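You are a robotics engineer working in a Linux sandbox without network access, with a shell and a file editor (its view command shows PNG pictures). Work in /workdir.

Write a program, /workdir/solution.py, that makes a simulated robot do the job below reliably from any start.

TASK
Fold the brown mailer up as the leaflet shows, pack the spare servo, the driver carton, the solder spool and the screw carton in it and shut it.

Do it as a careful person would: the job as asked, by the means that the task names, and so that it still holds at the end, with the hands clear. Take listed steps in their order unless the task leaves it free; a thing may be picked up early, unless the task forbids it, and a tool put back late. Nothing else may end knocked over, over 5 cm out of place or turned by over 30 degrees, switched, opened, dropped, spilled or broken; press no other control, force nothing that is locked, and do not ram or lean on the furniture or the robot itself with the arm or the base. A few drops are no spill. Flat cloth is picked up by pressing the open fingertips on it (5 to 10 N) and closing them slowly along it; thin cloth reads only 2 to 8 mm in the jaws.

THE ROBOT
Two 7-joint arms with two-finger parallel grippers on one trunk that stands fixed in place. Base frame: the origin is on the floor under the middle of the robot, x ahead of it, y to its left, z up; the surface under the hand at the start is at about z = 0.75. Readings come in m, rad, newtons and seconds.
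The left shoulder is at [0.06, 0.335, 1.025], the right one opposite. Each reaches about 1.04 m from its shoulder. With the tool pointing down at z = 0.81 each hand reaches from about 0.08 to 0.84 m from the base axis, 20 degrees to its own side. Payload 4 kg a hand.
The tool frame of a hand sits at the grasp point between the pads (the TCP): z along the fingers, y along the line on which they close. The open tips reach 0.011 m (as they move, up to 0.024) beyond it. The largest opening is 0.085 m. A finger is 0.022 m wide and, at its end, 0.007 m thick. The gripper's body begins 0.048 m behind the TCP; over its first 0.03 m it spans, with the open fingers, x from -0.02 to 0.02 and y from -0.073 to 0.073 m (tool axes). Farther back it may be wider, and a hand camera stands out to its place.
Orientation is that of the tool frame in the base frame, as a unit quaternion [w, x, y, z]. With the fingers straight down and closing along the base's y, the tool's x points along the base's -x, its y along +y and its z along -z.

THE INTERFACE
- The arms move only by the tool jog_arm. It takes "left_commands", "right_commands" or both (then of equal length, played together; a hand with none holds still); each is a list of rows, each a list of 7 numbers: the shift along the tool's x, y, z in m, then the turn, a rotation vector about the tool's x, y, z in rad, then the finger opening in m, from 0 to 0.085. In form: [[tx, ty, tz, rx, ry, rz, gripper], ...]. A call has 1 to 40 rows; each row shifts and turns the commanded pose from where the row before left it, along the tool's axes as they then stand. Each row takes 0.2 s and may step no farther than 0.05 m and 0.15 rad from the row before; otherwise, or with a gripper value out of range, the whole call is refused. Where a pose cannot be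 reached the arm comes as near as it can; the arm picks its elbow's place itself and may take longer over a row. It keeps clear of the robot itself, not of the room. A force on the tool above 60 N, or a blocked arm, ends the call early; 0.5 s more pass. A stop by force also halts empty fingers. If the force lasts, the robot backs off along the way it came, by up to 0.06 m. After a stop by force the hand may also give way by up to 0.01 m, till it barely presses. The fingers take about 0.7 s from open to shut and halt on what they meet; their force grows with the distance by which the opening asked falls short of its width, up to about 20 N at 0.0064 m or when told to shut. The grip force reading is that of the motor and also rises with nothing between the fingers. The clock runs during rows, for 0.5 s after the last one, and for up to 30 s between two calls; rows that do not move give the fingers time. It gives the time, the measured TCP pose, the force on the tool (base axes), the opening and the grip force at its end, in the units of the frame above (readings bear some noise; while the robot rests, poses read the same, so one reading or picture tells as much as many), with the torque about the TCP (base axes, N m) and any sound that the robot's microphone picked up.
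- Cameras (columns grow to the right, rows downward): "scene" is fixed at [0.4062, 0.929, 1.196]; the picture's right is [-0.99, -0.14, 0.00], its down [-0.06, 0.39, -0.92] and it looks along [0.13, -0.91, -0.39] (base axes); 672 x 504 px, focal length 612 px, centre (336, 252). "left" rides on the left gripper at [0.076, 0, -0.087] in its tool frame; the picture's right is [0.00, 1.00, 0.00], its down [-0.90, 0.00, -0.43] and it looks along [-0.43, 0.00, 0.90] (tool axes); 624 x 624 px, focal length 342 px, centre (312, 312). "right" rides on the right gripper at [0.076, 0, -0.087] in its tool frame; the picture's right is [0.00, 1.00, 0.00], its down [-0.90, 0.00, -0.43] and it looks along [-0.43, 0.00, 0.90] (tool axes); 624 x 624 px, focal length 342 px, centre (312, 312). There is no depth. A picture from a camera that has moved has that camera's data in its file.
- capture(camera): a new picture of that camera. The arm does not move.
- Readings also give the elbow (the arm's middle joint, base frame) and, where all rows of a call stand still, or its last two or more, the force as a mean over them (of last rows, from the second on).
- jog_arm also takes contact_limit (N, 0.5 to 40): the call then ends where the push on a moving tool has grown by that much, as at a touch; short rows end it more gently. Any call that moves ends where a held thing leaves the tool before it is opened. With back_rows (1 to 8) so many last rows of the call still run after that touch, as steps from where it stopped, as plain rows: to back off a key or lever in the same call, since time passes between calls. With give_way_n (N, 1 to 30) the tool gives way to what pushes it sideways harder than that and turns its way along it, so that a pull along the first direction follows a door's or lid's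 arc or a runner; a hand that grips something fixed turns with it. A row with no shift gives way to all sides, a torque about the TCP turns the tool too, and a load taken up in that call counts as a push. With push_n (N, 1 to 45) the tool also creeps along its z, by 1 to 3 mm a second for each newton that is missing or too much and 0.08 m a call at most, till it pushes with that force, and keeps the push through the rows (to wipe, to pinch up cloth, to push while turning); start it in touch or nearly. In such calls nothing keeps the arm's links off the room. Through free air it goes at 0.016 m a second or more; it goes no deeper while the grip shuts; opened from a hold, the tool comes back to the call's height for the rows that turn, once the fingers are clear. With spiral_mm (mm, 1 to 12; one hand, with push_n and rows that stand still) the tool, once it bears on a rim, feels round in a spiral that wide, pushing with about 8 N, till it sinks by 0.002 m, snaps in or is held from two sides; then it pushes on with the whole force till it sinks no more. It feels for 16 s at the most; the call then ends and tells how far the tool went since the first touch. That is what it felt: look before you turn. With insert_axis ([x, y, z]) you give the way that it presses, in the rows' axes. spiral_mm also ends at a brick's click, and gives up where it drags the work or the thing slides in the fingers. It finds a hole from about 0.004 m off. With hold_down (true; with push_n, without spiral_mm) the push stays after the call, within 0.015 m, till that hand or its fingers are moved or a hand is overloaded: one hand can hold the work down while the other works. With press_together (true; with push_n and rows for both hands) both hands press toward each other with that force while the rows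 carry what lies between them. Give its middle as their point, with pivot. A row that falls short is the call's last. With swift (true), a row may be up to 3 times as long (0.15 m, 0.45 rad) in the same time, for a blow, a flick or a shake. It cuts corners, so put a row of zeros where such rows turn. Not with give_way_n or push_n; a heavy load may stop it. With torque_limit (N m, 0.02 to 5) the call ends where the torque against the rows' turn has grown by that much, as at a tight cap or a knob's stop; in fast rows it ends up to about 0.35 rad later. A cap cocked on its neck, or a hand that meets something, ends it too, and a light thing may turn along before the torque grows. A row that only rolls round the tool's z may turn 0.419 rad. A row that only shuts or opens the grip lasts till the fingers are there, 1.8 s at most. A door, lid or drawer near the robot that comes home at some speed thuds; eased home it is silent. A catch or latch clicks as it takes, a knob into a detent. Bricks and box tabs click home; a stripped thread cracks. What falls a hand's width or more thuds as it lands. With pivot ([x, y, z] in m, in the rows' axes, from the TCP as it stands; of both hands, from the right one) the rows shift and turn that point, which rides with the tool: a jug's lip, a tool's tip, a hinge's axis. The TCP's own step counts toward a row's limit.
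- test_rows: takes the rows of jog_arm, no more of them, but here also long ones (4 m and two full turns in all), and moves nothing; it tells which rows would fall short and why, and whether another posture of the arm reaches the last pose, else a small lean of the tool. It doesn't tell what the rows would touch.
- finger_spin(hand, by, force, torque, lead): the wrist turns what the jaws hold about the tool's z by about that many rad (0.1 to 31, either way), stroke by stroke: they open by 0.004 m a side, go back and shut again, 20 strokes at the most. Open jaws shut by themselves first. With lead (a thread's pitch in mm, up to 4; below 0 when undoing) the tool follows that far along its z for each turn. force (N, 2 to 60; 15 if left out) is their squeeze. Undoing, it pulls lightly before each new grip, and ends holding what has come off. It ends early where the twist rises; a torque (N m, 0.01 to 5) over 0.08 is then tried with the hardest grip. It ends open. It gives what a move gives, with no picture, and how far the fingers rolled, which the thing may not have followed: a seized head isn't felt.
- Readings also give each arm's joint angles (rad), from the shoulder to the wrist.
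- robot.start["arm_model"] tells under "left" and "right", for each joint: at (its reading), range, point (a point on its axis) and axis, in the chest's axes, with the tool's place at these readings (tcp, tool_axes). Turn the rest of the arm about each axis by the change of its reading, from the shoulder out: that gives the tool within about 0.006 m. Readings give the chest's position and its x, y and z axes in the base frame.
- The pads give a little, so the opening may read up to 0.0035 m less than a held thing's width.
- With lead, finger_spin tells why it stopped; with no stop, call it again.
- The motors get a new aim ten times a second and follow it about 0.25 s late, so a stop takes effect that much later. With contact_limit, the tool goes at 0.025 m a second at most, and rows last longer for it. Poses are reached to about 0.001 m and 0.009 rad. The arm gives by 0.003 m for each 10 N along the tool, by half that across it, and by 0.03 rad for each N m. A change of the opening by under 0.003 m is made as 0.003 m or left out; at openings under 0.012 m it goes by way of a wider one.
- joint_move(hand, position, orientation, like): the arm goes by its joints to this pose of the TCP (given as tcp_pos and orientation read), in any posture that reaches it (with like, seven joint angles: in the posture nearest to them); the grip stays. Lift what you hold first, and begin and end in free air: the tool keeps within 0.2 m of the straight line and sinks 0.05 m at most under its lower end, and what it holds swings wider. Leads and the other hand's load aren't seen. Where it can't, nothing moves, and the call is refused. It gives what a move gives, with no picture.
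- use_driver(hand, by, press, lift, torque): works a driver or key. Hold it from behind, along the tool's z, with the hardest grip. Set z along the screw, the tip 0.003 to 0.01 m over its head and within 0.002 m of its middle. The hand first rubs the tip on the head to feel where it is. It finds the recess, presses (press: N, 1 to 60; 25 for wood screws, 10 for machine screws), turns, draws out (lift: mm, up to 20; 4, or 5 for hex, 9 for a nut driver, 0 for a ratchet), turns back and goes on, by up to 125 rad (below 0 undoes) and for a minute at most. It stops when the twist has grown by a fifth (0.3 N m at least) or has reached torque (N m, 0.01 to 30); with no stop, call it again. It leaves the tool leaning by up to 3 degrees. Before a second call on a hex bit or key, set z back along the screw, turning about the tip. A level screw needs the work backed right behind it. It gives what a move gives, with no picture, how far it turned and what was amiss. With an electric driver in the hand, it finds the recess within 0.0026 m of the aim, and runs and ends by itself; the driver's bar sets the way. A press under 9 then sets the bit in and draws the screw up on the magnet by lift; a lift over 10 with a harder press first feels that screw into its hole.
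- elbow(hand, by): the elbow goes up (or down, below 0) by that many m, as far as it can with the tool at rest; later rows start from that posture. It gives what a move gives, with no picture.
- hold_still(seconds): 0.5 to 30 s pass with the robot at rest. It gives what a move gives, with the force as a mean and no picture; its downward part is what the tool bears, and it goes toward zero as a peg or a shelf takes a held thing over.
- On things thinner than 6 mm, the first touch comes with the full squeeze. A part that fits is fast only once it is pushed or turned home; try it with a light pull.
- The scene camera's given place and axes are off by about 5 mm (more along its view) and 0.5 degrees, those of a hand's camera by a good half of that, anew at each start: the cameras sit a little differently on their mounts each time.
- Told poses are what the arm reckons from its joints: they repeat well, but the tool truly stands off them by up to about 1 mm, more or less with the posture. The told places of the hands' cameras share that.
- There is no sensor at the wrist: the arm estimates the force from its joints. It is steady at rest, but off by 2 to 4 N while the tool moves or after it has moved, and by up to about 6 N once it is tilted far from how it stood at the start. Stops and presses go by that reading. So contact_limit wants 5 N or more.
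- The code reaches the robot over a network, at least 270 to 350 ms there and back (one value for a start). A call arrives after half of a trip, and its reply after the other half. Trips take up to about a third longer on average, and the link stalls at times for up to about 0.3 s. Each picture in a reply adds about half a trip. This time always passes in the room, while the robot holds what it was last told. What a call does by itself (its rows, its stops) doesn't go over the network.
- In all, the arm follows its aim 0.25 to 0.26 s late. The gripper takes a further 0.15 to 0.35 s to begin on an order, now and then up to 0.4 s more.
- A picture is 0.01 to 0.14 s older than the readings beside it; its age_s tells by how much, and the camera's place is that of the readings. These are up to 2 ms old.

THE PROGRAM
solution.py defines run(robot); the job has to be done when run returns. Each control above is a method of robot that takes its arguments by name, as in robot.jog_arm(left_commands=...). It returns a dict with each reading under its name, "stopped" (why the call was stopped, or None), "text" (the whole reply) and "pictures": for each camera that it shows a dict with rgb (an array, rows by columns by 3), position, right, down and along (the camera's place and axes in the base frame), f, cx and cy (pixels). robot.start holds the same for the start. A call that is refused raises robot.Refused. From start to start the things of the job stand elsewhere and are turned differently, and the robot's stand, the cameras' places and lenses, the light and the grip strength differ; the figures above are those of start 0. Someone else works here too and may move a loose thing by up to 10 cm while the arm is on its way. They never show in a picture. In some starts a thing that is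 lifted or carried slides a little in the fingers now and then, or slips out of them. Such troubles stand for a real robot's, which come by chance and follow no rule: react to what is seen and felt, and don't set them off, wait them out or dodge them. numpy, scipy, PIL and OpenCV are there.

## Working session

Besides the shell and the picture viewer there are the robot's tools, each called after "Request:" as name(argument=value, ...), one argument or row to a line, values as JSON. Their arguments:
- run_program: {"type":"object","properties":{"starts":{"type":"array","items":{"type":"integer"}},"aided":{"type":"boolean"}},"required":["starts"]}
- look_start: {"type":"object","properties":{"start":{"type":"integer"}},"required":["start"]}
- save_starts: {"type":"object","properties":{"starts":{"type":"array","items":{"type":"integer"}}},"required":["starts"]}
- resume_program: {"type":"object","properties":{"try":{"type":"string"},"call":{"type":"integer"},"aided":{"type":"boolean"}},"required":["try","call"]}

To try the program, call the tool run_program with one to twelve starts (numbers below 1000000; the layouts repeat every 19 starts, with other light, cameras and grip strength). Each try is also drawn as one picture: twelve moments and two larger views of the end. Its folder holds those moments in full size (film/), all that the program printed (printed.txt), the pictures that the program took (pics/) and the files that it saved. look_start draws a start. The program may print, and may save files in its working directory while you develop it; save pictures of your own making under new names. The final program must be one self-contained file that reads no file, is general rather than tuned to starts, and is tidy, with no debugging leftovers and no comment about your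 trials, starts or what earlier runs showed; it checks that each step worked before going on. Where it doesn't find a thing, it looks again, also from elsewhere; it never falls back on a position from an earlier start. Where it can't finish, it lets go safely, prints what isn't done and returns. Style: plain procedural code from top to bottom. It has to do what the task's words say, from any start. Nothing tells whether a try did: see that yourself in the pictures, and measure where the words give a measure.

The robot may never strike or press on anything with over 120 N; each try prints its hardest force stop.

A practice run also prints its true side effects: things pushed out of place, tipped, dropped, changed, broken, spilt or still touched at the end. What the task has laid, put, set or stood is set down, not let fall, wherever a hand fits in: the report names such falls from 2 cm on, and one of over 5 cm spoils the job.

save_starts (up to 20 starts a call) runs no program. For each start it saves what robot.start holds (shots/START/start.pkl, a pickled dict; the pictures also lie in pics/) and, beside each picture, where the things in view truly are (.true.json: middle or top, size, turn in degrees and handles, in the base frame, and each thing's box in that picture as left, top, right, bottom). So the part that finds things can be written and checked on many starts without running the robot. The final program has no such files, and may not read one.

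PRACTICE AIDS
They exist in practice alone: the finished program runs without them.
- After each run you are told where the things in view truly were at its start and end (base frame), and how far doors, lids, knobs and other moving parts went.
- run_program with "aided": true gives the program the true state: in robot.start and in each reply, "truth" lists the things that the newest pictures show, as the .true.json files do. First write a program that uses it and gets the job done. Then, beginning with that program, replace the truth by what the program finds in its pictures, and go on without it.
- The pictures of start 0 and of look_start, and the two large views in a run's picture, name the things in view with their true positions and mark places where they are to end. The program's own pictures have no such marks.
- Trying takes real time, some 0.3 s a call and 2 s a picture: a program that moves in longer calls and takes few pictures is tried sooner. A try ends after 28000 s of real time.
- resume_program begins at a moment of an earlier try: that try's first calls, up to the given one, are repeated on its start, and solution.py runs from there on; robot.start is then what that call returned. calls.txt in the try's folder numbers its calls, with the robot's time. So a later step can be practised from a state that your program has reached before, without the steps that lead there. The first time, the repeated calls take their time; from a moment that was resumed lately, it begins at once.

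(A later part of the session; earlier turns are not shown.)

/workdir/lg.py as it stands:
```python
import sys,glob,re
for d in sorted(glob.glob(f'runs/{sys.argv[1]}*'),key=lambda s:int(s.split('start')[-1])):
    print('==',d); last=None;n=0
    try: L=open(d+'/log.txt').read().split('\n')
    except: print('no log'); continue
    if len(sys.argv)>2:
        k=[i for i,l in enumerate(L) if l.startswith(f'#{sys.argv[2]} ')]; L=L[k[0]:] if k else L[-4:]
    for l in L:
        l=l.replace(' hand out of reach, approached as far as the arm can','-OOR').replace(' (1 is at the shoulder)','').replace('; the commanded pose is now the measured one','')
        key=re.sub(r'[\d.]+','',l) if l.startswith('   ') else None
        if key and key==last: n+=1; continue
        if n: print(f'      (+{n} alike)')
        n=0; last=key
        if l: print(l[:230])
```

```bash
cd /workdir && cat src/g_pack.py src/c_move.py
```

```text
# ---------------------------------------------------------------- packing

# Each spare's length and height, and its place in the mailer.
SPARES = {'spare servo': (54, 20, (-28, 24)), 'driver carton': (50, 17, (-30, -17)),
          'solder spool': (40, 18, (30, 23)), 'screw carton': (48, 17, (30, -17))}
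BOARD = 6
SEARCH_POSTS = [(400, -130), (490, -130), (340, -190), (420, 20)]


def spare_colours(view, name):
    """The pixels of a spare's bright mark, those of all its colours, and those of the picking board."""
    red, green, blue = np.moveaxis(np.log(view['rgb'] + 4), 2, 0)
    a, b, tint = red - green, blue - green, view['warmth'] - S['table warmth'][view['hand']]
    light = green - np.percentile(green, 80)
    marks = {'spare servo': (a > 0.12) & (b > 0.25), 'driver carton': (a > 0.6) & (b > -0.3),
             'solder spool': (a < -0.55) & (b < -0.3), 'screw carton': (a < -0.25) & (b > 0.2)}
    label = cv2.morphologyEx(np.uint8(marks['screw carton']), cv2.MORPH_CLOSE, np.ones((45, 45))) > 0
    bodies = {'spare servo': (light < -0.75) & (np.abs(a) < 0.2) & (tint < 0.1),
              'driver carton': (light > -0.45) & (tint < -0.05) & (a > -0.15) & (b < 0.1) & ~label}
    return marks[name], marks[name] | bodies.get(name, False), (a < -0.3) & (np.abs(b + 0.08) < 0.15)


def find_spare(view, name, near, radius, floor=BOARD):
    """The likeliest patch of a spare's colours: its middle, long axis, length and what it lies on."""
    xs, ys = (c + np.arange(-radius, radius, 1.0) for c in near)
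    mark, body, board = (top_view(view, np.float32(mask), xs, ys, TABLE + floor + SPARES[name][1]) > 0.5
                         for mask in spare_colours(view, name))
    body = cv2.morphologyEx(np.uint8(body & (xs > S['edge'])[:, None]), cv2.MORPH_CLOSE, np.ones((3, 3)))
    patches = []
    for outline in cv2.findContours(body, cv2.RETR_EXTERNAL, cv2.CHAIN_APPROX_SIMPLE)[0]:
        if 25 < max(cv2.minAreaRect(outline)[1]) < 78:
            patch = cv2.fillConvexPoly(np.zeros_like(body), cv2.convexHull(outline), 1)
            away = np.linalg.norm(np.argwhere(patch).mean(0) - radius)
            if (patch & body).sum() > 350:
                patches.append((away - 1000 * ((patch & mark).sum() > 80), len(patches), patch))
    if not patches:
        return None
    rank, _, patch = min(patches)
    _, sides, turn = cv2.minAreaRect(np.float32(np.argwhere(patch & mark if rank < 0 else patch)))
    axes = rot(UP, turn + 90 * (sides[0] > sides[1]))[:2, :2]
    low, high = np.percentile(np.argwhere(patch) @ axes, (0.3, 99.7), axis=0)
    around = cv2.dilate(patch, np.ones((17, 17))) > patch
    return {'middle': axes @ (low + high) / 2 + (xs[0], ys[0]), 'axis': axes[:, 1], 'length': (high - low)[1] + 1,
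            'marked': rank < 0, 'floor': BOARD * (board[around].mean() > 0.3)}


def in_mailer(point):
    origin, axes = box_frame()
    return (np.abs((point - origin[:2]) @ axes[:2, :2]) < (75, 53)).all()


def over_slot(u, v, z, lean=0, opening=0, width=0):
    """Over a place in the mailer, leaning toward its middle so that the knuckles clear the side wall."""
    place, tool, _ = pose((u, v, z), TO_FRONT, leaning(-np.sign(u), 0, lean), width or opening)
    return place, tool, opening


def watching():
    """The left hand, out of the way, with all of the mailer in its camera's view."""
    return pose((-195, -45, 130), (1, 0, 0), leaning(-1, 0, 42))


def is_astray():
    """Whether the mailer lies too far from where both hands can work on it."""
    return np.hypot(BOX['x'] - 385, BOX['y'] - 170) > 50 or abs(wrap(BOX['yaw'] - WORK_YAW)) > 15


def is_packed(name):
    stand_by(lambda: {'left': [watching()], 'right': [raised('right', 110), over_slot(0, 20, 150, opening=85)]})
    spare = find_spare(take_view('right'), name, (BOX['x'], BOX['y']), 80, 3)
    return spare is not None and in_mailer(spare['middle'])


def locate_spare(name):
    """Looks for a spare on the table, from several places if need be, and then from right above it."""
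    for trusting in (False, True):
        for post in SEARCH_POSTS:
            move({'right': [raised('right', 130), table_pose(*post, 300, 85)]}, settle=1)
            spare = find_spare(take_view('right'), name, S.get(name, post), 330)
            if spare is None or not (spare['marked'] or trusting) or in_mailer(spare['middle']):
                continue
            move({'right': [table_pose(*(spare['middle'] + (76, 0)), 130, 85)]}, settle=1)
            spare = find_spare(take_view('right'), name, spare['middle'], 150)
            if spare is not None and not in_mailer(spare['middle']):
                S[name] = spare['middle']
                return spare
    raise Trouble(f'the {name} was not found')


def lower(hand, goal, newtons=6):
    """Goes straight to a pose unless it touches something, twice at the same place. Tells by how much it fell short."""
    short = np.inf
    for _ in range(6):
        start, before = S['aim'][hand], short
        track = [between(hand, start, goal, t) for t in np.linspace(0, 1, 1 + rows_needed(hand, start, goal, 5, 3))]
        take_reply(S['robot'].jog_arm(**{hand + '_commands': list(map(row_between, track, track[1:]))}, contact_limit=newtons))
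        S['aim'][hand] = goal
        if S['reply']['stopped'] or 'out of reach' in S['reply']['text']:
            S['aim'] = {name: (*measured(name), aim[2]) for name, aim in S['aim'].items()}
        short = np.linalg.norm(S['aim'][hand][0] - goal[0])
        if short < 4 or short > before - 2:
            break
    return short


def pick_up(name):
    """Takes a spare by its ends. Tells how high over its underside the fingertips are, or None."""
    length, height, _ = SPARES[name]
    seen_before = S.get(name, np.inf)
    spare = locate_spare(name)
    axis = (0, 1) if name == 'solder spool' and spare['marked'] else spare['axis']
    azimuth = (np.degrees(np.arctan2(axis[1], axis[0])) + 70) % 180 + 20

    def at(z, opening=length + 14):
        return (*table_pose(*spare['middle'], spare['floor'] + z, length, azimuth)[:2], opening)

    move({'right': [at(110), at(height + 22)]}, settle=1)
    if np.linalg.norm(spare['middle'] - seen_before) > 4:
        again = find_spare(take_view('right'), name, spare['middle'], 60, spare['floor'])
        if again is None or np.linalg.norm(again['middle'] - spare['middle']) > 9:
            return None
    short = lower('right', at(8))
    if short < 4:
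        move({'right': [at(8 + short, 0)]}, settle=5)
        if grip_width('right') > 12:
            return 8 + short
    move({'right': [at(8 + short)] * 4 + [at(60)]})


def put_in(name, grip_height):
    """Carries the held spare over the side wall and sets it down by touch."""
    u, v = SPARES[name][2]
    width = grip_width('right')

    def at(u, v, z, lean=8, opening=0):
        return over_slot(u, v, z, lean, opening, width)

    look(hands=['left'])
    if is_astray():
        raise Trouble('the mailer has been moved')
    for path in ([raised('right', 55)], [raised('right', 85), at(170, -20, 85, 0)], [at(u, -15, 85, 0), at(u, v, 80), at(u, v, 58)]):
        move({'right': path}, step=30)
        if grip_width('right') < 12:
            return
    lower('right', at(u, v, grip_height + width / 14))
    move({'right': [shifted(S['aim']['right'], opening=width + 5)]}, settle=4)
    move({'right': [at(0.7 * u, v, 70, 8, width + 5), at(0.7 * u, -15, 110, 0, width + 5)]})


def pack(name):
    if is_astray():
        while_held(-1)
    move({'left': [watching()]})
    if name in S and is_packed(name):
        return
    for _ in range(5):
        grip_height = pick_up(name)
        if grip_height is not None:
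            S['carrying'] = True
            put_in(name, grip_height)
            S['carrying'] = False
            if is_packed(name):
                return
    raise Trouble(f'the {name} could not be put in')

# ---------------------------------------------------------------- moving
# A pose is (TCP position, tool axes, finger opening) in the base frame.

DOWN = frame((0, 0, -1), (-1, 0, 0))
FIRST_AZIMUTH = {'left': 150, 'right': -140}    # each wrist turns its camera one full turn on from here
SHOULDERS = {'left': np.array([60, 335]), 'right': np.array([60, -335])}
TO_FRONT, TO_BACK = (0, -1, 0), (0, 1, 0)


class Trouble(Exception):
    """Something that keeps the job from going on."""


def tip_reach(opening):
    return np.sqrt(57.5 ** 2 - (opening / 2 - 5.5) ** 2) - 33.4


def table_pose(x, y, height, opening=0, azimuth=180):
    """Fingers straight down, their tips at a height over the table."""
    return np.array([x, y, TABLE + height + tip_reach(opening)]), rot(UP, azimuth - 180) @ DOWN, opening


def pose(tip, camera, fingers=(0, 0, -1), opening=0):
    """From the point between the fingertips, the camera's side and the fingers' way, in the mailer's frame."""
    origin, axes = box_frame()
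    tool = axes @ frame(fingers, camera)
    return origin + axes @ tip - tool[:, 2] * tip_reach(opening), tool, opening


def leaning(du, dv, deg):
    """The fingers' way when the hand leans toward (du, dv)."""
    s, c = sincos(deg)
    return -du * s, -dv * s, -c


def shifted(start, by=(0, 0, 0), opening=None):
    return start[0] + box_frame()[1] @ by, start[1], start[2] if opening is None else opening


def grip_width(hand):
    return 1000 * S['reply'][hand + '_grip_width']


def measured(hand):
    w, x, y, z = S['reply'][hand + '_orientation']
    return 1000 * np.array(S['reply'][hand + '_tcp_pos']), Rotation.from_quat([x, y, z, w]).as_matrix()


def fingertips(hand):
    """Where the point between the fingertips truly is, in the mailer's frame."""
    origin, axes = box_frame()
    place, tool = measured(hand)
    return (place + tool[:, 2] * tip_reach(grip_width(hand)) - origin) @ axes


def lean_and_azimuth(hand, tool):
    axis = np.cross(-UP, tool[:, 2])
    lean = axis / max(np.linalg.norm(axis), 1e-12) * np.arctan2(np.linalg.norm(axis), -tool[2, 2])
    x, y, _ = Rotation.from_rotvec(-lean).apply(tool[:, 0])
    return lean, (np.degrees(np.arctan2(y, x)) - FIRST_AZIMUTH[hand]) % 360 + FIRST_AZIMUTH[hand]


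def rows_needed(hand, a, b, step, turn):
    (lean_a, azimuth_a), (lean_b, azimuth_b) = (lean_and_azimuth(hand, p[1]) for p in (a, b))
    if abs(azimuth_b - azimuth_a) < 30:
        angle = 1.05 * np.degrees(Rotation.from_matrix(a[1].T @ b[1]).magnitude())
    else:
        angle = np.degrees(np.linalg.norm(lean_b - lean_a)) + abs(azimuth_b - azimuth_a)
    return int(np.ceil(max(1, np.linalg.norm(b[0] - a[0]) / step, angle / turn) - 1e-6))


def between(hand, a, b, t):
    (lean_a, azimuth_a), (lean_b, azimuth_b) = (lean_and_azimuth(hand, p[1]) for p in (a, b))
    tool = (Rotation.from_rotvec(lean_a + (lean_b - lean_a) * t).as_matrix()
            @ rot(UP, azimuth_a + (azimuth_b - azimuth_a) * t - 180) @ DOWN)
    return a[0] + (b[0] - a[0]) * t, tool, a[2] + (b[2] - a[2]) * t


def row_between(a, b):
    return [*map(float, (b[0] - a[0]) @ a[1] / 1000), *map(float, Rotation.from_matrix(a[1].T @ b[1]).as_rotvec()),
            float(np.clip(b[2] / 1000, 0, 0.085))]


def take_reply(reply):
    S['reply'] = reply


def keep_elbow_in():
    """A wall stands close on the right, so the right elbow is lifted back where it has swung outward."""
    place, tool = measured('right')
    wrist = (place - 334 * tool[:, 2])[:2] - SHOULDERS['right']
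    elbow = 1000 * np.array(S['reply']['right_elbow'][:2]) - SHOULDERS['right']
    swung = np.linalg.det([elbow, wrist]) / np.linalg.norm(wrist)
    if swung > 25 and elbow[1] < 65 and np.linalg.norm(S['reply']['right_ft_force']) < 7:
        take_reply(S['robot'].elbow(hand='right', by=0.2))


def rows_per_call(right_track):
    """So few that the right elbow cannot swing past its shoulder unnoticed."""
    track = [S['aim']['right']] + right_track
    swing = np.cumsum([rows_needed('right', a, b, 5, 1) for a, b in zip(track, track[1:])])
    return min([40, *np.flatnonzero(swing > max(25, (1000 * S['reply']['right_elbow'][1] + 350) / 3))])


def move(paths, step=35, turn=7.4, settle=0, patience=8):
    """Takes each hand through its list of poses, the hands keeping time with each other."""
    tracks = {hand: [S['aim'][hand]] for hand in paths}
    for k in range(max(map(len, paths.values()))):
        legs = {hand: (tracks[hand][-1], path[min(k, len(path) - 1)]) for hand, path in paths.items()}
        n = max(rows_needed(hand, *leg, step, turn) for hand, leg in legs.items())
        for hand, leg in legs.items():
            tracks[hand] += [between(hand, *leg, (i + 1) / n) for i in range(n)]
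    tracks = {hand: track[1:] + track[-1:] * settle for hand, track in tracks.items()}
    while any(tracks.values()):
        count = rows_per_call(tracks.get('right', []))
        batch = {hand: [S['aim'][hand]] + track[:count] for hand, track in tracks.items()}
        take_reply(S['robot'].jog_arm(**{hand + '_commands': list(map(row_between, part, part[1:]))
                                         for hand, part in batch.items()}))
        text, stopped = S['reply']['text'], S['reply']['stopped']
        short = re.findall(r'(left|right) hand out of reach.*?short by ([\d.]+) m', text)
        row = re.search(r'row (\d+)', text) if stopped or short else None
        done = min(int(row.group(1)) if row else count, max(map(len, tracks.values())))
        S['aim'].update({hand: track[done - 1] for hand, track in tracks.items()})
        rest = {hand: [S['aim'][hand]] + tracks.get(hand, [])[done:] for hand in HANDS}
        for hand in HANDS if stopped else dict(short):
            S['aim'][hand] = (*measured(hand), S['aim'][hand][2])
        if stopped and 'left the tool' not in stopped:
            raise Trouble('a move was stopped: ' + stopped)
        if any(float(metres) > 0.02 or patience == 0 for _, metres in short):
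            raise Trouble('a pose is out of reach')
        keep_elbow_in()
        if short and not stopped:
            rest = {hand: path[1:] for hand, path in rest.items() if path[1:]}
        if (stopped or short) and rest:
            return move(rest, step, min(1.1 * turn, 8.4), patience=patience - 1)
        tracks = {hand: track[done:] for hand, track in tracks.items()}


def wait(seconds):
    take_reply(S['robot'].hold_still(seconds=seconds))


def raised(hand, height, opening=None):
    """The hand's aim, lifted straight up till the fingertips are at least that high over the table."""
    place, tool, width = S['aim'][hand]
    return shifted(S['aim'][hand], UP * max(0, TABLE + height - place[2] - tool[2, 2] * tip_reach(width)), opening)
```

```bash
cd /workdir && python3 lg.py 065 9 2>/dev/null | sed -n '/start5$/,/start7/p' | cut -c1-220 | head -50; sed -n '/^#9 /,$p' runs/065_start33/log.txt | cut -c1-220; ls runs/065_start5 runs/065_start5/pics | head -60
```

```text
== runs/065_start5
#9 pack the spare servo call 242 t=620
  spare @249 r330 err[ 0.8 -3.5] yaw-3 L47 m1 f6
  spare @253 r150 err[-0.5 -0.5] yaw-3 L50 m1 f6
  spare @255 r60 err[-0. -2.] yaw-0 L52 m1 f6
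  spare @258 r330 err[ 1.  -2.5] yaw-0 L46 m1 f6
  spare @261 r150 err[-0.5  0.5] yaw-0 L50 m1 f6
  spare @263 r60 err[-0. -3.] yaw-0 L50 m1 f6
  lower 6.1 [-0.2, -0.7, 1.9]
  spare @269 r330 err[ 1.5 -2. ] yaw-0 L47 m1 f6
  spare @272 r150 err[-0.5  1. ] yaw-0 L51 m1 f6
  lower 5.7 [0.0, -0.1, 3.7]
  spare @279 r330 err[ 1.4 -2.5] yaw-0 L47 m1 f6
  spare @282 r150 err[-0.6  1. ] yaw-0 L51 m1 f6
  lower 5.9 [-0.7, -0.1, 2.8]
  spare @289 r330 err[ 1.4 -3.5] yaw-0 L47 m1 f6
  spare @292 r150 err[-0.6  0.5] yaw-0 L51 m1 f6
  lower 5.7 [0.5, -0.1, 2.2]
TROUBLE 296 <run_path>.Trouble: the spare servo could not be put in
 peek trouble err -0.0,-1.3,-0.6 | LID=-39 TF=52 l:[-196.   -44.1  131.6] F[-1.4  1.4 -0.5] g0.0 r:[253.9 107.9  69.4] F[-0.8  0.9 -0.3] g68.3
 look@304 q0.91 (379,172,-91) BW~92 LID~-40 LOW~87 ROW~89 TF~46 err -0.1,-1.4,-0.5 | 
#9 pack the spare servo call 304 t=721
 look@308 q0.92 (379,172,-91) BW~91 LID~-41 LOW~89 ROW~88 TF~32 err -0.2,-1.1,-0.6 | 
  spare @309 r80 none true[254.1 107.8  16. ] -90 tilt0
  spare @311 r330 err[ 0.9 -3. ] yaw-0 L46 m1 f6
  spare @314 r150 err[-0.6 -0.5] yaw-0 L50 m1 f6
  lower 5.8 [-1.0, -1.0, 2.9]
  spare @321 r330 err[ 1.8 -3.5] yaw-0 L46 m1 f6
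  spare @324 r150 err[-0.7 -0.5] yaw-0 L50 m1 f6
  lower 5.8 [-0.4, -1.6, 3.3]
  spare @331 r330 err[ 1.2 -3. ] yaw-0 L47 m1 f6
  spare @334 r150 err[-0.3 -0. ] yaw-0 L50 m1 f6
  lower 5.6 [0.1, -1.1, 3.3]
  spare @341 r330 err[ 1.6 -4. ] yaw-0 L47 m1 f6
  spare @344 r150 err[-0.4  0.5] yaw-0 L51 m1 f6
  lower 6.0 [-0.5, -1.1, 2.4]
  spare @351 r330 err[ 1.1 -3.2] yaw-3 L47 m1 f6
  spare @354 r150 err[-0.9 -0.2] yaw-0 L51 m1 f6
  lower 5.7 [-0.7, 1.1, 2.4]
TROUBLE 358 <run_path>.Trouble: the spare servo could not be put in
 peek trouble err -0.2,-1.1,-0.6 |  l:[-194.6  -46.1  129.4] F[-1.  -0.2 -1.2] g0.0 r:[254.2 107.7  69.7] F[ 0.7 -0.8  1.9] g68.0
 look@366 q0.87 (379,172,-91) BW~93 LID~-41 LOW~87 ROW~89 TF~45 err -0.0,-1.1,-0.5 | 
#9 pack the spare servo call 366 t=826
 look@370 q0.95 (379,172,-91) BW~91 LID~-41 LOW~89 ROW~88 TF~27 err -0.3,-1.2,-0.6 | 
  spare @371 r80 none true[254.2 107.8  16. ] -90 tilt0
  spare @373 r330 err[ 1.6 -3.2] yaw-0 L46 m1 f6
  spare @376 r150 err[-0.4 -0.2] yaw-0 L51 m1 f6
  lower 5.9 [-1.3, -1.1, 3.4]
  spare @383 r330 err[ 1.1 -3.7] yaw-0 L46 m1 f6
  spare @386 r150 err[-0.4 -0.2] yaw-0 L50 m1 f6
#9 pack the spare servo call 235 t=566
  spare @240 r330 err[ 0.4 -0.5] yaw-1 L47 m1 f6
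  spare @243 r150 err[-0.1  1.2] yaw0 L50 m1 f6
  spare @245 r60 err[-0.7 -3.1] yaw0 L51 m1 f6
  lower 0.0 [0.1, 3.1, 0.9]
  g pick_up 54.0
 look@248 q1.0 (380,170,-89) BW~88 LID~-37 LOW~88 ROW~88 TF~56 err -0.1,0.5,0.6 | 
  lower 0.0 [-0.5, 1.2, 2.7]
 look@257 q0.93 (379,170,-90) BW~89 LID~-40 LOW~90 ROW~89 TF~40 err -0.0,0.2,0.4 | LID=-38 TF=52
  spare @258 r80 err[-2.   0.1] yaw1 L45 m1 f0 true[-27.8  23.   13. ] -91 tilt0
#10 pack the driver carton call 258 t=602
  driver@261 r330 err[0.6 1.1] yaw1 L55 m1 f6
  driver@264 r150 err[ 0.3 -0.2] yaw-0 L52 m1 f6
  driver@266 r60 err[1.7 2.2] yaw0 L56 m1 f6
  lower 0.0 [0.0, -1.1, -0.2]
  g pick_up 49.3
 look@269 q1.0 (380,170,-89) BW~88 LID~-37 LOW~88 ROW~89 TF~40 err -0.2,0.5,0.6 | 
  lower 3.4 [0.8, -1.3, 2.6]
 look@278 q0.94 (379,170,-90) BW~88 LID~-39 LOW~90 ROW~88 TF~42 err -0.0,0.2,0.4 | 
  driver@279 r80 err[-0.5  0.7] yaw-1 L52 m1 f0 true[-31.1 -17.   11. ] -89 tilt0
#11 pack the solder spool call 279 t=635
  solder@282 r330 err[1.4 0.7] yaw-50 L43 m1 f6
  solder@285 r150 err[0.9 0.7] yaw40 L41 m1 f6
  solder@287 r60 err[ 0.  -3.2] yaw85 L47 m1 f6
  lower 0.0 [-0.7, 0.0, 0.0]
  g pick_up 39.5
 look@290 q1.0 (380,170,-89) BW~88 LID~-37 LOW~88 ROW~88 TF~42 err -0.2,0.5,0.6 | 
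  lower 3.1 [0.1, 0.9, 1.9]
 look@299 q0.93 (379,170,-90) BW~88 LID~-39 LOW~90 ROW~88 TF~42 err -0.1,0.0,0.3 | 
  solder@300 r80 err[ 0.3 -1. ] yaw84 L43 m1 f0 true[28.3 22.8 12. ] -84 tilt0
#12 pack the screw carton call 300 t=668
  screw @303 r330 err[0.7 1.1] yaw0 L51 m1 f6
  screw @305 r150 err[0.7 0.5] yaw0 L50 m1 f6
  screw @307 r60 err[ 0.4 -2.6] yaw1 L49 m1 f6
  lower 0.0 [1.2, 0.1, -1.4]
  g pick_up 47.9
 look@310 q1.0 (379,170,-89) BW~88 LID~-37 LOW~88 ROW~88 TF~42 err -0.0,0.4,0.6 | 
  lower 4.1 [-1.2, -0.2, -1.0]
 look@320 q0.93 (379,171,-90) BW~89 LID~-40 LOW~90 ROW~88 TF~36 err -0.9,0.2,0.3 | 
  screw @321 r80 err[0.6 0.7] yaw-1 L48 m1 f0 true[ 29.8 -17.4  11. ] -89 tilt0
#13 shut the lid call 321 t=700
 look@324 q0.95 (379,171,-90) BW~88 LID~-37 LOW~88 ROW~88 TF~36 err -1.4,0.4,0.4 | 
  g shut_lid 2.8
   !!329 heard: click, click
  g shut_lid 47.9
 peek shut24 err -0.4,-4.6,-0.6 | BW=91 LID=71 TF=103 l:[-18.8 -26.3  72.8] F[ 0.4 -0.2  4.3] g44.5 r:[169.9 -41.  150.4] F[-0.4 -1.  -1.5] g0.0
 peek shut25 err 0.6,-2.6,-0.6 | LID=80 TF=98 l:[-18.5 -44.2  65.9] F[-3.1  3.9 24.1] g86.5 r:[169.9 -41.  150.4] F[-0.5 -1.1 -1.5] g0.0
 look@340 q0.95 (377,172,-88) BW~91 LID~91 LOW~87 ROW~89 TF~90 err 0.4,0.4,0.6 | 
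END t= 748.3  []
runs/065_start5:
calls.txt
film
film.png
log.txt
look032.jpg
look040.jpg
look044.jpg
look061.jpg
look081.jpg
look101.jpg
look104.jpg
look109.jpg
look119.jpg
look123.jpg
look126.jpg
look131.jpg
look141.jpg
look145.jpg
look148.jpg
look153.jpg
look168.jpg
look172.jpg
look175.jpg
look180.jpg
look201.jpg
look212.jpg
look216.jpg
look219.jpg
look224.jpg
look233.jpg
look238.jpg
look242.jpg
look304.jpg
look308.jpg
look366.jpg
look370.jpg
look428.jpg
look432.jpg
look490.jpg
looks.pkl
pics
printed.txt
solution.py
state0.txt
state1.txt
state2.txt
state3.txt
state4.txt
state5.txt
state6.txt
state7.txt
state8.txt
state9.txt

runs/065_start5/pics:
000_left.json
000_left.png
000_right.json
000_right.png
```

View /workdir/runs/065_start33/film.png

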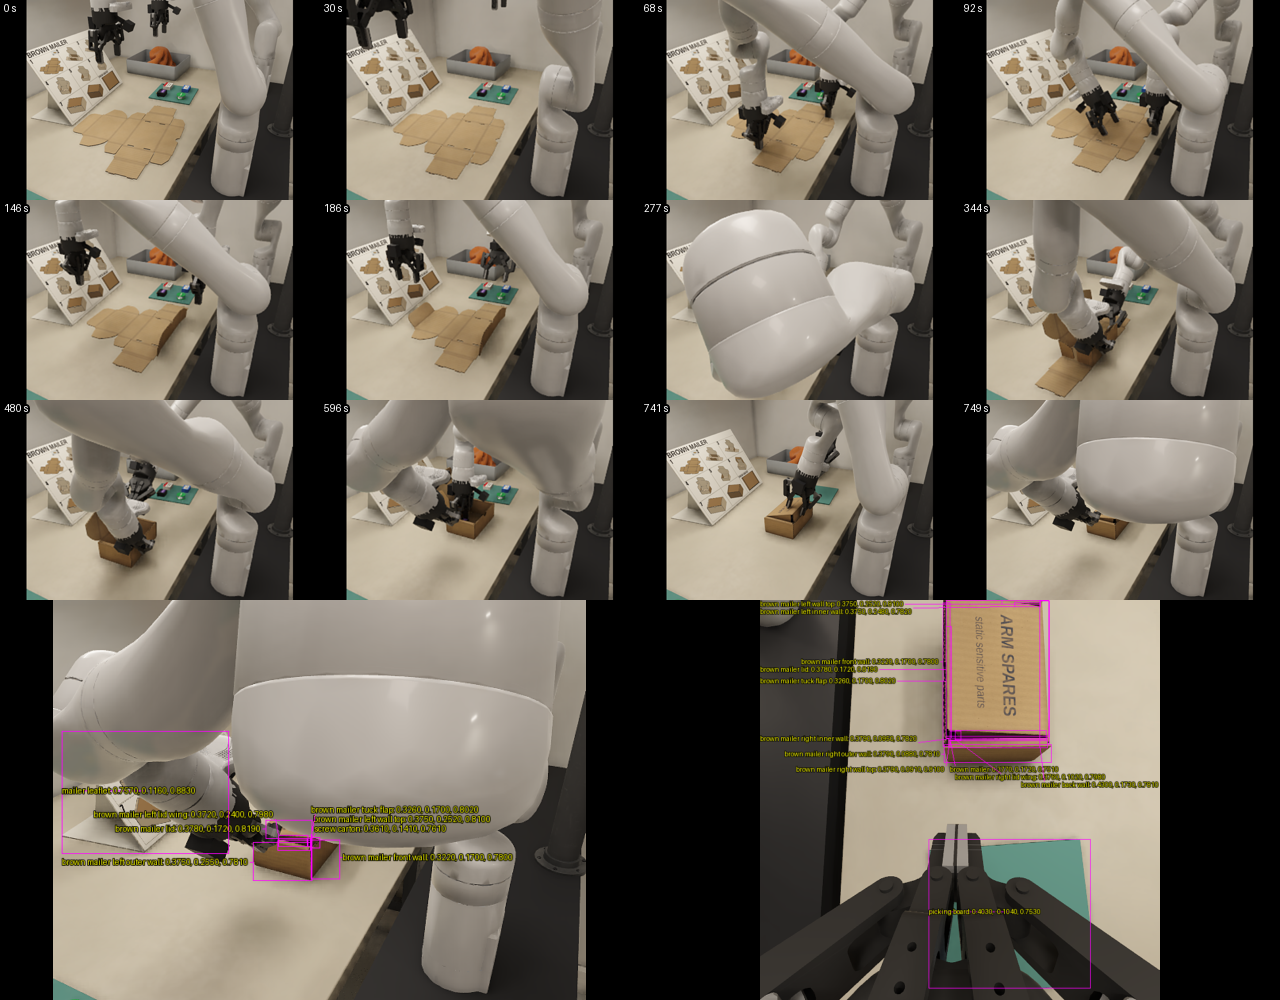

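```bash
cd /workdir && ls runs/065_start33 runs/065_start33/pics runs/065_start33/film | tr '\n' ' ' | cut -c1-1500; echo; cat dev.py; tail -25 runs/065_start33/calls.txt | cut -c1-200
```

```text
runs/065_start33: calls.txt film film.png log.txt look032.jpg look040.jpg look044.jpg look061.jpg look082.jpg look102.jpg look105.jpg look110.jpg look120.jpg look124.jpg look127.jpg look132.jpg look142.jpg look146.jpg look149.jpg look154.jpg look169.jpg look173.jpg look176.jpg look181.jpg look196.jpg look205.jpg look209.jpg look212.jpg look217.jpg look226.jpg look231.jpg look235.jpg look248.jpg look257.jpg look269.jpg look278.jpg look290.jpg look299.jpg look310.jpg look320.jpg look324.jpg look340.jpg looks.pkl pics printed.txt solution.py state0.txt state1.txt state10.txt state11.txt state12.txt state13.txt state2.txt state3.txt state4.txt state5.txt state6.txt state7.txt state8.txt state9.txt  runs/065_start33/film: 00_0s.png 01_30s.png 02_68s.png 03_92s.png 04_146s.png 05_186s.png 06_277s.png 07_344s.png 08_480s.png 09_596s.png 10_741s.png 11_749s.png  runs/065_start33/pics: 000_left.json 000_left.png 000_right.json 000_right.png 000_scene.json 000_scene.png 005_left.json 005_left.png 006_right.json 006_right.png 010_left.json 010_left.png 013_left.json 013_left.png 015_left.json 015_left.png 021_right.json 021_right.png 025_right.json 025_right.png 029_right.json 029_right.png 039_left.json 039_left.png 040_right.json 040_right.png 049_left.json 049_left.png 050_right.json 050_right.png 055_left.json 055_left.png 056_right.json 056_right.png 078_left.json 078_left.png 079_right.json 079_right.png 104_left.json 104_left.png 105_right.json 105_right.png 129_left.json 129_lef


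# ======== DEV ONLY ========
import pickle, zlib, base64, time, json, traceback
np.set_printoptions(suppress=True, precision=1, linewidth=200)
_LOG = open('log.txt', 'w'); _T = {}; _N = [0]
def log(*a): print(*a, file=_LOG, flush=True)
_KEY = {'front':'front wall','back':'back wall','lid':'lid','flap':'tuck flap','outer':'outer wall','top':'wall top','inner':'inner wall','wing':'lid wing','front ear':'front ear','back ear':'back ear'}
def _tname(k): return 'brown mailer '+(_KEY[k] if isinstance(k,str) else ('left ' if k[1]<0 else 'right ')+_KEY[k[0]])
def _short(n): return 'LID' if n.endswith(' lid') else ''.join(w[0] for w in n.split()[2:]).upper()
_LAST={}
def _truth():
    m=_T.get('brown mailer'); s=''
    if m and 'x' in BOX:
        d=(np.array([BOX['x'],BOX['y'],750])-1000*np.array(m['centre']))@box_frame()[1]
        s=f"err {d[0]:.1f},{d[1]:.1f},{wrap(BOX['yaw']-m['yaw']):.1f}"+(f" tilt{m['tilt']}" if m['tilt']>1 else '')
    now={_short(n):round(t['now']) for n,t in sorted(_T.items()) if 'now' in t and n.startswith('brown')}
    s+=' | '+' '.join(f'{k}={v}' for k,v in now.items() if abs(v-_LAST.get(k,0))>1)
    _LAST.update({k:v for k,v in now.items() if abs(v-_LAST.get(k,0))>1})
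    return s
class _Robot:
    def __init__(s,r): s.r=r; s.start=r.start; s.Refused=r.Refused
    def __getattr__(s,n):
        def f(**k):
            r=getattr(s.r,n)(**k); _N[0]+=1
            _T.update({t['name']:t for t in r.get('truth',[])})
            if n=='jog_arm':
                ex=[l for l in r['text'].split('\n') if not l.startswith(('left_','right_','chest','time','left joints','right joints','hardest','stops so'))]
                if ex and 'contact_limit' not in k: log(f'   !!{_N[0]}',' | '.join(ex).replace('; the commanded pose is now the measured one','').replace('the held thing left the tool','LTT')[:200])
                if r['right_elbow'][1]<-0.335: log('   ELBOW',_N[0],r['right_elbow'])
            if n=='elbow': log(f"   lift{_N[0]} {k['hand']} {S['reply'][k['hand']+'_elbow'][1]:.2f}>{r[k['hand']+'_elbow'][1]:.2f} dt{r['time']-S['reply']['time']:.1f} Fz",*[f"{S['reply'][h+'_ft_force'][2]:.0f}>{r[h+'_ft_force'][2]:.0f}" for h in HANDS])
            return r
        return f
_Q=[]
_fit=fit_mailer
def fit_mailer(v,c):
    if not _Q: pickle.dump((_N[0],dict(BOX),c,S['mounts'],S['table warmth'],[(w['hand'],w['place']) for w in v],{n:t for n,t in _T.items() if n.startswith('brown')}),open('looks.pkl','ab'))
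    q=_fit(v,c); _Q.append(round(q,2))
    if len(_Q)==1:
        ims=[]
        for view in v:
            im=np.uint8(view['rgb'][...,::-1]).copy(); sh=mailer_shape(BOX); i,t,n,seen=edge_matches(view,sh,2.5,'card'); P=project(view,rim_points(sh))
            good=set(i[np.abs(((P[i]-t)*n).sum(1))<1.5]) if len(i) else set()
            for j in seen: cv2.circle(im,tuple(map(int,P[j].round())),2,(0,200,0) if j in good else (0,0,255),-1)
            ims.append(im)
        cv2.imwrite(f'look{_N[0]:03d}.jpg',np.hstack(ims))
    return q
_look=look
def look(creases=None,hands=HANDS):
    _Q.clear(); _T.clear()
    try: r=_look(creases,hands)
    finally:
        log(f" look@{_N[0]} q{max(_Q or [0])} ({BOX['x']:.0f},{BOX['y']:.0f},{BOX['yaw']:.0f})"+('' if locals().get('r') else ' MOVED'),' '.join(f"{_short(_tname(k))}~{BOX.get(k,0):.0f}" for k in {**LOOSE,**(creases or {})}),_truth())
    return r
_press=press
def press(h,*a):
    _press(h,*a); log('  press',h,S['reply'][h+'_ft_force']@box_frame()[1],fingertips(h))
_kink=kink_edge
def kink_edge(h,*a):
    _kink(h,*a); log('  kinked',*[f"{fingertips(h)} F{S['reply'][h+'_ft_force']@box_frame()[1]}" for h in HANDS])
_gw=grip_width
def grip_width(h):
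    import sys
    f=sys._getframe(1).f_code.co_name
    if f not in('back_off','raise_back_wall','fingertips','peek','<listcomp>','put_in') and not(f=='take_hold' and 2<_gw(h)<4): log(f'  g {f} {_gw(h):.1f}')
    return _gw(h)
def peek(tag='',cams=('scene',)):
    for c in cams: S['robot'].capture(camera=c)
    log(' peek',tag,_truth(),*[f"{h[0]}:{fingertips(h)} F{np.array(S['reply'][h+'_ft_force'])@box_frame()[1]} g{grip_width(h):.1f}" for h in HANDS])
_move=move; _PK=[]
def move(paths,*a,**k):
    import sys
    _move(paths,*a,**k)
    f=sys._getframe(1)
    if f.f_code.co_name in _PK: peek(f'{f.f_code.co_name[:6]}{f.f_lineno-f.f_code.co_firstlineno}',_CAMS)
_CAMS=['scene']
_fs=find_spare
def find_spare(view,name,near,radius,*a):
    r=_fs(view,name,near,radius,*a); t=_T.get(name); s='none'
    if r and t:
        A=rot(UP,t['yaw'])[:2,:2]; e=(r['middle']-1000*np.array(t['centre'][:2]))@A
        s=f"err{e} yaw{(np.degrees(np.arctan2(*r['axis'][::-1]))-t['yaw']+90)%180-90:.0f} L{r['length']:.0f} m{int(r['marked'])} f{r['floor']}"
    if t and (radius==80 or not r): s+=f" true{(1000*np.array(t['centre'])-box_frame()[0])@box_frame()[1]} {t['yaw']:.0f} tilt{t['tilt']}"
    log(f'  {name[:6]}@{_N[0]} r{radius}',s); return r
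_lo=lower
def lower(h,*a):
    r=_lo(h,*a); log(f'  lower {r:.1f}',S['reply'][h+'_ft_force']); return r
_rec=recover
def recover(c):
    log('TROUBLE',_N[0],traceback.format_exc().strip().split('\n')[-1][:120])
    try: peek('trouble',('scene',))
    except Exception as e: log(' nopeek',e)
    _rec(c); _NREC[0]+=1
    if _NREC[0]>=MAXREC: raise RuntimeError('enough')
_NREC=[0]; MAXREC=5
def _wrap(k,st):
    def f(*a):
        s={k:v for k,v in S.items() if k not in('robot','reply')}
        s['loose']=dict(LOOSE)
        if 'room' in s: s['room']=np.clip(np.round(s['room']),-120,120).astype(np.int8)
        import os
        if not os.path.exists(f'state{k}.txt'):
            open(f'state{k}.txt','wb').write(base64.b64encode(zlib.compress(pickle.dumps((s,dict(BOX),_N[0])))))
        log(f"#{k} {st[0]} call {_N[0]} t={S['reply']['time']:.0f}")
        st[2](*a)
        if k==0: log(' edge',S['edge'],_truth())
    return (st[0],st[1],f,*st[3:])
def run(robot):
    S.update(robot=_Robot(robot), reply=robot.start); BOX.update(dict.fromkeys(PANELS,0))
    global LAST; FIRST=0
    if STATES and robot.start['time']>1:
        _,FIRST,LAST,STATE=min(STATES,key=lambda s:abs(s[0]-robot.start['time']))
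        s,b,_N[0]=pickle.loads(zlib.decompress(base64.b64decode(STATE))); LOOSE.update(s.pop('loose',{})); S.update(s); BOX.update(b); S['room']=S['room'].astype(np.float32)
    try:
        left=work_through([_wrap(k,st) for k,st in enumerate(list_steps())][FIRST:LAST+1])
        log('END t=',S['reply']['time'],'LEFT' if left else '',[s[0] for s in left][:1])
        exec(AFTER)
    except Exception as e:
        log('FAIL',_N[0],traceback.format_exc()[-500:] if not isinstance(e,RuntimeError) else e); print('FAIL',e)
316 697.3 s jog_arm
317 699.0 s jog_arm
318 700.5 s jog_arm
319 700.8 s capture
320 701.4 s capture
321 702.2 s capture
322 706.9 s jog_arm
323 707.2 s capture
324 707.7 s capture
325 711.8 s jog_arm
326 714.2 s jog_arm
327 715.2 s jog_arm
328 718.7 s jog_arm
329 723.0 s jog_arm
330 725.9 s jog_arm
331 729.5 s jog_arm
332 731.9 s jog_arm
333 735.9 s jog_arm
334 740.7 s jog_arm
335 741.0 s capture
336 744.6 s jog_arm
337 744.9 s capture
338 748.3 s jog_arm
339 748.6 s capture
340 749.1 s capture
```

```bash
cd /workdir && cat src/b_vis.py src/d_survey.py
```

```text
# ---------------------------------------------------------------- seeing

def make_view(hand, picture):
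    """A hand camera's picture with its pose; 'warmth' is high on card and low on the table."""
    rgb = cv2.GaussianBlur(picture['rgb'].astype(np.float32), (0, 0), 0.7)
    return {'hand': hand, 'rgb': rgb, 'warmth': np.log(rgb[..., 0] + 4) - np.log(rgb[..., 2] + 4),
            'place': 1000 * np.array(picture['position']),
            'axes': np.column_stack([picture['right'], picture['down'], picture['along']]),
            'zoom': max(1, 330 / (1000 * picture['position'][2] - TABLE)),
            'f': picture['f'], 'centre': np.array([picture['cx'], picture['cy']]) - 0.5}


def mark_card(view):
    """Adds how much each pixel looks like card, and where a black gripper hides the scene."""
    view['card'] = np.float32(np.clip((view['warmth'] - S['table warmth'][view['hand']] - 0.03) / 0.24, 0, 1))
    view['hidden'] = ((view['rgb'].max(2) < 62) & (view['card'] < 0.9)).astype(np.float32)
    view['gain'] = (view['card'] - 0.5) * (1 - view['hidden'])
    return view


def camera_pose(view, mounts=None):
    mount = (mounts or S['mounts'])[view['hand']]
    return (view['place'] + view['axes'] @ mount[:3],
            view['axes'] @ Rotation.from_rotvec(mount[3:], degrees=True).as_matrix())


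def project(view, points, mounts=None):
    place, axes = camera_pose(view, mounts)
    local = (points - place) @ axes
    return view['centre'] + view['f'] * local[..., :2] / np.maximum(local[..., 2:], 20)


def sample(image, pixels, outside=0):
    flat = pixels.reshape(-1, pixels.shape[-2], 2).astype(np.float32)
    values = cv2.remap(image, flat, None, cv2.INTER_LINEAR, borderValue=(outside,) * 3)
    return values.reshape(pixels.shape[:-1] + image.shape[2:])


def silhouette(view, shape, scale=1):
    mask = np.zeros([scale * n for n in view['warmth'].shape], np.uint8)
    for corners, _, _ in shape:
        pixels = np.int32(np.round(((project(view, corners) + 0.5) * scale - 0.5) * 8))
        low, high = np.split(pixels, 2)
        sides = np.stack([low, np.roll(low, 1, 0), np.roll(high, 1, 0), high], 1)
        for face in (low, high, *sides):
            cv2.fillPoly(mask, [face], 1, shift=3)
    return mask


def agreement(views, box):
    """The card-coloured pixels in the mailer's silhouette, less the others."""
    shape = mailer_shape(box)
    return sum(view['gain'][silhouette(view, shape) > 0].sum() for view in views)


def rim_points(shape):
    return np.vstack([part[1] for part in shape])


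def contour(view, shape):
    """The rim points that lie on the silhouette: their indices, pixels and outward normals."""
    pixels = project(view, rim_points(shape))
    way = project(view, np.vstack([part[2] for part in shape])) - pixels
    normal = way[:, ::-1] * (1, -1) / (np.linalg.norm(way, axis=1, keepdims=True) + 1e-9)
    mask = silhouette(view, shape, 2)

    def clear(sign):
        probe = pixels[:, None] + sign * normal[:, None] * np.array([0.9, 2.5, 5])[:, None]
        return sample(mask, 2 * probe + 0.5, outside=1).max(1) == 0

    ahead, behind = clear(1), clear(-1)
    index = np.flatnonzero(ahead != behind)
    return index, pixels[index], normal[index] * np.where(ahead[index], 1, -1)[:, None]


def edge_matches(view, shape, reach, image):
    """Where the picture's edges cross the contour's normals, and which contour points are in sight."""
    index, pixels, normal = contour(view, shape)
    if len(index) == 0:
        return index, pixels, normal, index
    normal = normal * view['zoom']
    steps = np.arange(-reach - 2.5, reach + 2.6, 0.5)
    probe = pixels[:, None] + normal[:, None] * steps[:, None]
    across = normal[:, None, ::-1] * (1.2, -1.2)
    profile = sum(sample(view[image], probe + k * across) for k in (-1, 0, 1)) / 3
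    kernel = np.array([1, 1, 1, 1, 1, 0, -1, -1, -1, -1, -1]) / 5
    fall = np.lib.stride_tricks.sliding_window_view(profile, 11, 1) @ kernel
    best = np.clip(fall.argmax(1), 1, fall.shape[1] - 2)
    a, b, c = (fall[np.arange(len(best)), best + k] for k in (-1, 0, 1))
    offset = steps[best + 5] + 0.25 * np.clip((a - c) / np.minimum(a - 2 * b + c, -1e-6), -2, 2)
    target = pixels + normal * offset[:, None]
    beside = target[:, None] + normal[:, None] * np.array([-3, 3])[:, None]
    in_sight = sample(view['hidden'], beside, outside=1).max(1) < 0.5
    found = in_sight & (b > 0.4) & (b >= np.maximum(a, c))
    return index[found], target[found], normal[found] / view['zoom'] ** 2, index[in_sight]


def refine(views, state, free, shape_of=mailer_shape, image='card', reaches=(9, 4, 2.5), calibrate=False):
    """Fits the free entries of a state (name: expected spread) to the edges in the views.

    With calibrate, the cameras' mounts are fitted too. Returns the share of the contour that fits.
    """
    names = list(free)
    prior = np.r_[[state[n] for n in names], np.zeros(12 * calibrate)]
    spread = np.r_[[free[n] for n in names], [3, 3, 3, 0.4, 0.4, 0.4] * 2 * calibrate]
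    x = np.r_[prior[:len(names)], *[S['mounts'][h] for h in HANDS if calibrate]]

    def unpack(x):
        mounts = dict(zip(HANDS, x[-12:].reshape(2, 6))) if calibrate else S['mounts']
        return {**state, **dict(zip(names, x))}, mounts

    def misfit(x):
        trial, mounts = unpack(x)
        points = rim_points(shape_of(trial))
        return np.concatenate([((project(view, points[i], mounts) - target) * normal).sum(1)
                               for view, (i, target, normal, _) in zip(views, matches)]
                              + [2 * (x - prior) / spread])

    for reach in reaches:
        shape = shape_of(state)
        matches = [edge_matches(view, shape, reach, image) for view in views]
        x = least_squares(misfit, x, loss='cauchy', f_scale=reach / 3, x_scale=spread, max_nfev=12).x
        fitted, S['mounts'] = unpack(x)
        state.update(fitted)
    return (np.abs(misfit(x)[:-len(x)]) < 1.5).sum() / max(30, sum(len(m[3]) for m in matches))


def search(views, box, span, turn, pitch=6):
    """Moves the mailer to where, within a span and a turn, its contour parts card from table best."""
    shape = mailer_shape(box)
    origin = box_frame(box)[0]
    steps = np.arange(-span, span + 1, pitch)
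    shifts = np.stack(np.meshgrid(steps, steps, [0]), -1).reshape(-1, 1, 3)
    turns = np.arange(-turn, turn + 1, 3)
    score = np.zeros((len(turns), len(shifts)))
    for view in views:
        index, _, normal = contour(view, shape)
        every = max(1, len(index) // 80)
        points, normal = rim_points(shape)[index[::every]], normal[::every]
        place, axes = camera_pose(view)
        outward = 7 * normal @ axes[:, :2].T
        for k, angle in enumerate(turns if len(index) else ()):
            for sign in (-1, 1):
                moved = (points + sign * outward - origin) @ rot(UP, angle).T + origin + shifts
                score[k] -= sign * sample(view['gain'], project(view, moved)).sum(1)
    k, n = np.unravel_index(score.argmax(), score.shape)
    box.update(x=box['x'] + shifts[n, 0, 0], y=box['y'] + shifts[n, 0, 1], yaw=wrap(box['yaw'] + turns[k]))


def top_view(view, image, xs, ys, z=TABLE):
    """An image laid flat on the table: rows follow xs, columns ys."""
    grid = np.stack(np.meshgrid(xs, ys, [z], indexing='ij'), -1)[:, :, 0]
    return sample(image, project(view, grid))


# ---------------------------------------------------------------- finding the mailer and the free room

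LOOKOUTS = {'left': (380, 250, 1200), 'right': (380, -130, 1200)}
POSTURES = {'left': [-0.66, 0.26, -1.22, 1.23, 0.25, 1.81, 2.65], 'right': [0.98, 0.17, 0.55, 1.19, -0.09, 1.8, 2.69]}
MAP_X, MAP_Y = np.arange(0, 900, 3.0), np.arange(-480, 720, 3.0)
PLACE_SPREAD = {'x': 20, 'y': 20, 'yaw': 10}


def take_view(hand):
    return make_view(hand, S['robot'].capture(camera=hand)['pictures'][hand])


def middle_of_blank():
    origin, axes = box_frame()
    return origin + axes @ (0, 45, 0)


def overhead():
    """Poses from which both cameras see all of the mailer."""
    x, y, _ = middle_of_blank()
    x, y = np.clip(x, 340, 470), np.clip(y, 60, 220)
    return {'left': [table_pose(x, y + 160, 240, 85)], 'right': [table_pose(x, y - 140, 240, 85)]}


def fit_mailer(views, creases):
    """Fits the mailer's place and the given creases (name: least and greatest angle) to the views."""
    refine(views, BOX, PLACE_SPREAD, reaches=(6, 3))
    for name, (low, high) in creases.items():
        now = np.clip(BOX[name], low, high)
        angles = np.r_[np.arange(now, low - 1, -4), np.arange(now + 4, high + 1, 4)]
        score = np.array([agreement(views, {**BOX, name: angle}) for angle in angles])
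        BOX[name] = angles[np.argmax(score - 2 * np.abs(angles - now))]
    return refine(views, BOX, {**PLACE_SPREAD, **dict.fromkeys(creases, 10)})


def look(creases=None, hands=HANDS):
    """Finds the mailer anew from where the hands are. Tells whether it lay where it was thought to."""
    before = dict(BOX)
    for attempt in range(3):
        views = [mark_card(take_view(hand)) for hand in hands]
        fits = []
        for span, turn in ((0, 0), (36, 15), (132, 60 * (attempt + 1))):
            BOX.update(before)
            if span:
                search(views, BOX, span, turn)
            fits.append((fit_mailer(views, {**LOOSE, **(creases or {})}), dict(BOX)))
            if fits[-1][0] > 0.75:
                break
        quality, best = max(fits, key=lambda fit: fit[0])
        if quality > 0.5:
            BOX.update(best)
            return np.hypot(BOX['x'] - before['x'], BOX['y'] - before['y']) + abs(wrap(BOX['yaw'] - before['yaw'])) < 8
        BOX.update(before)
        move({hand: [raised(hand, 200 + 40 * attempt)] for hand in hands}, settle=1)
    raise Trouble('the mailer cannot be made out')


def find_blank(views):
    """The flat blank is the largest patch of card colour."""
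    card = sum(top_view(view, view['card'], MAP_X, MAP_Y) for view in views) > 0.6
    card = cv2.morphologyEx(np.uint8(card), cv2.MORPH_OPEN, np.ones((7, 7)))
    count, _, stats, centres = cv2.connectedComponentsWithStats(card)
    if count < 2:
        return False
    column, row = centres[1 + stats[1:, cv2.CC_STAT_AREA].argmax()].astype(int)
    BOX.update(x=MAP_X[row], y=MAP_Y[column], yaw=0)
    search(views, BOX, 84, 180)
    return refine(views, BOX, PLACE_SPREAD, reaches=(12, 6, 4)) > 0.25


def views_all_round():
    """Pictures of the blank with each wrist turned three ways; they tell how the cameras sit."""
    x, y, _ = middle_of_blank()
    x, views = np.clip(x, 380, 460), []
    for hand, other, side, y in (('left', 'right', 1, np.clip(y, 120, 300)), ('right', 'left', -1, np.clip(y, 0, 110))):
        move({other: [table_pose(380, y - side * 320, 380, 85)]})
        for turn, height in ((0, 235), (90, 270), (180, 235)):
            move({hand: [table_pose(x, y, height, 85, 180 + side * turn)]}, settle=1)
            views.append(mark_card(take_view(hand)))
        move({hand: [table_pose(380, y + side * 260, 380, 85)]})
    return views


def steepness(view):
    light = cv2.GaussianBlur(np.log(view['rgb'] + 8), (0, 0), 1)
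    return np.hypot(cv2.Sobel(light, -1, 1, 0), cv2.Sobel(light, -1, 0, 1)).max(2) / 8


def near_edge(views, blank):
    """The table's near edge is the last long line across the map before the blank's middle."""
    line, seen = 0, 0
    for view in views:
        counts = ~blank & (np.abs(MAP_Y - 60) < 420) & (top_view(view, view['rgb'], MAP_X, MAP_Y).max(2) > 0)
        line += np.where(counts, np.minimum(top_view(view, steepness(view), MAP_X, MAP_Y), 0.025), 0).sum(1)
        seen += counts.sum(1)
    rows = np.flatnonzero((line > 0.018 * seen) & (seen > 40) & (MAP_X < BOX['x']))
    if len(rows) == 0:
        raise Trouble('the edge of the table was not found')
    return MAP_X[rows[-1]] - 6


def map_table(views):
    """Notes the table's near edge and how far each spot is from anything that stands on the table."""
    blank = np.zeros((len(MAP_X), len(MAP_Y)), np.uint8)
    for corners, _, _ in mailer_shape(BOX):
        cv2.fillPoly(blank, [np.int32(np.round((corners[:len(corners) // 2, 1::-1] - (MAP_Y[0], MAP_X[0])) / 3))], 1)
    blank = cv2.dilate(blank, cv2.getStructuringElement(cv2.MORPH_ELLIPSE, (9, 9))) > 0
    S['edge'] = near_edge(views[:2], blank)
    on_table = (MAP_X > S['edge'] + 12)[:, None]
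    free, teal = blank | ~on_table, np.zeros_like(blank)
    for view in views:
        tint = view['warmth'] - S['table warmth'][view['hand']]
        plain = (steepness(view) < 0.02) & (tint > -0.08) & (tint < 0.12) & (view['hidden'] == 0)
        bare = np.uint8((top_view(view, np.float32(plain), MAP_X, MAP_Y) > 0.9) & on_table)
        _, parts = cv2.connectedComponents(cv2.morphologyEx(bare, cv2.MORPH_OPEN, np.ones((3, 3))), connectivity=4)
        free |= np.isin(parts, parts[blank & (parts > 0)])
        teal |= (top_view(view, np.float32((tint < -0.4) & (view['hidden'] == 0)), MAP_X, MAP_Y) > 0.9) & on_table
    _, things, stats, _ = cv2.connectedComponentsWithStats(np.uint8(~free | (teal & blank)))
    taken = (things > 0) & (stats[things, cv2.CC_STAT_AREA] > 60)
    for shoulder in SHOULDERS.values():
        taken |= np.hypot(MAP_X[:, None] - shoulder[0], MAP_Y - shoulder[1]) < 70
    inside, outside = (cv2.distanceTransform(np.uint8(m), cv2.DIST_L2, 5) for m in (taken, ~taken))
    S['room'] = 3 * (outside - inside)


def room(points):
    """The distance from table points to the nearest thing that is in the way."""
    rows = np.clip(((points[..., 0] - MAP_X[0]) / 3 + 0.5).astype(int), 0, len(MAP_X) - 1)
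    columns = np.clip(((points[..., 1] - MAP_Y[0]) / 3 + 0.5).astype(int), 0, len(MAP_Y) - 1)
    return S['room'][rows, columns]


def survey():
    for hand in HANDS:
        take_reply(S['robot'].joint_move(hand=hand, position=[c / 1000 for c in LOOKOUTS[hand]],
                                         orientation=[0, 0, 1, 0], like=POSTURES[hand]))
    S['aim'] = {hand: (*measured(hand), 85) for hand in HANDS}
    for ahead in (0, 50, -40):
        move({hand: [(np.add(LOOKOUTS[hand], (ahead, 0, 0)), DOWN, 85)] for hand in HANDS}, settle=1)
        S['mounts'] = {hand: np.zeros(6) for hand in HANDS}
        views = [take_view(hand) for hand in HANDS]
        S['table warmth'] = {view['hand']: np.percentile(top_view(view, view['warmth'], MAP_X[100:205], MAP_Y[110:290]), 35)
                             for view in views}
        if not find_blank([mark_card(view) for view in views]):
            continue
        views += views_all_round()
        if refine(views, BOX, PLACE_SPREAD, reaches=(12, 5, 2.5, 2.5), calibrate=True) > 0.8:
            return map_table(views)
    raise Trouble('the flat mailer was not found')
```

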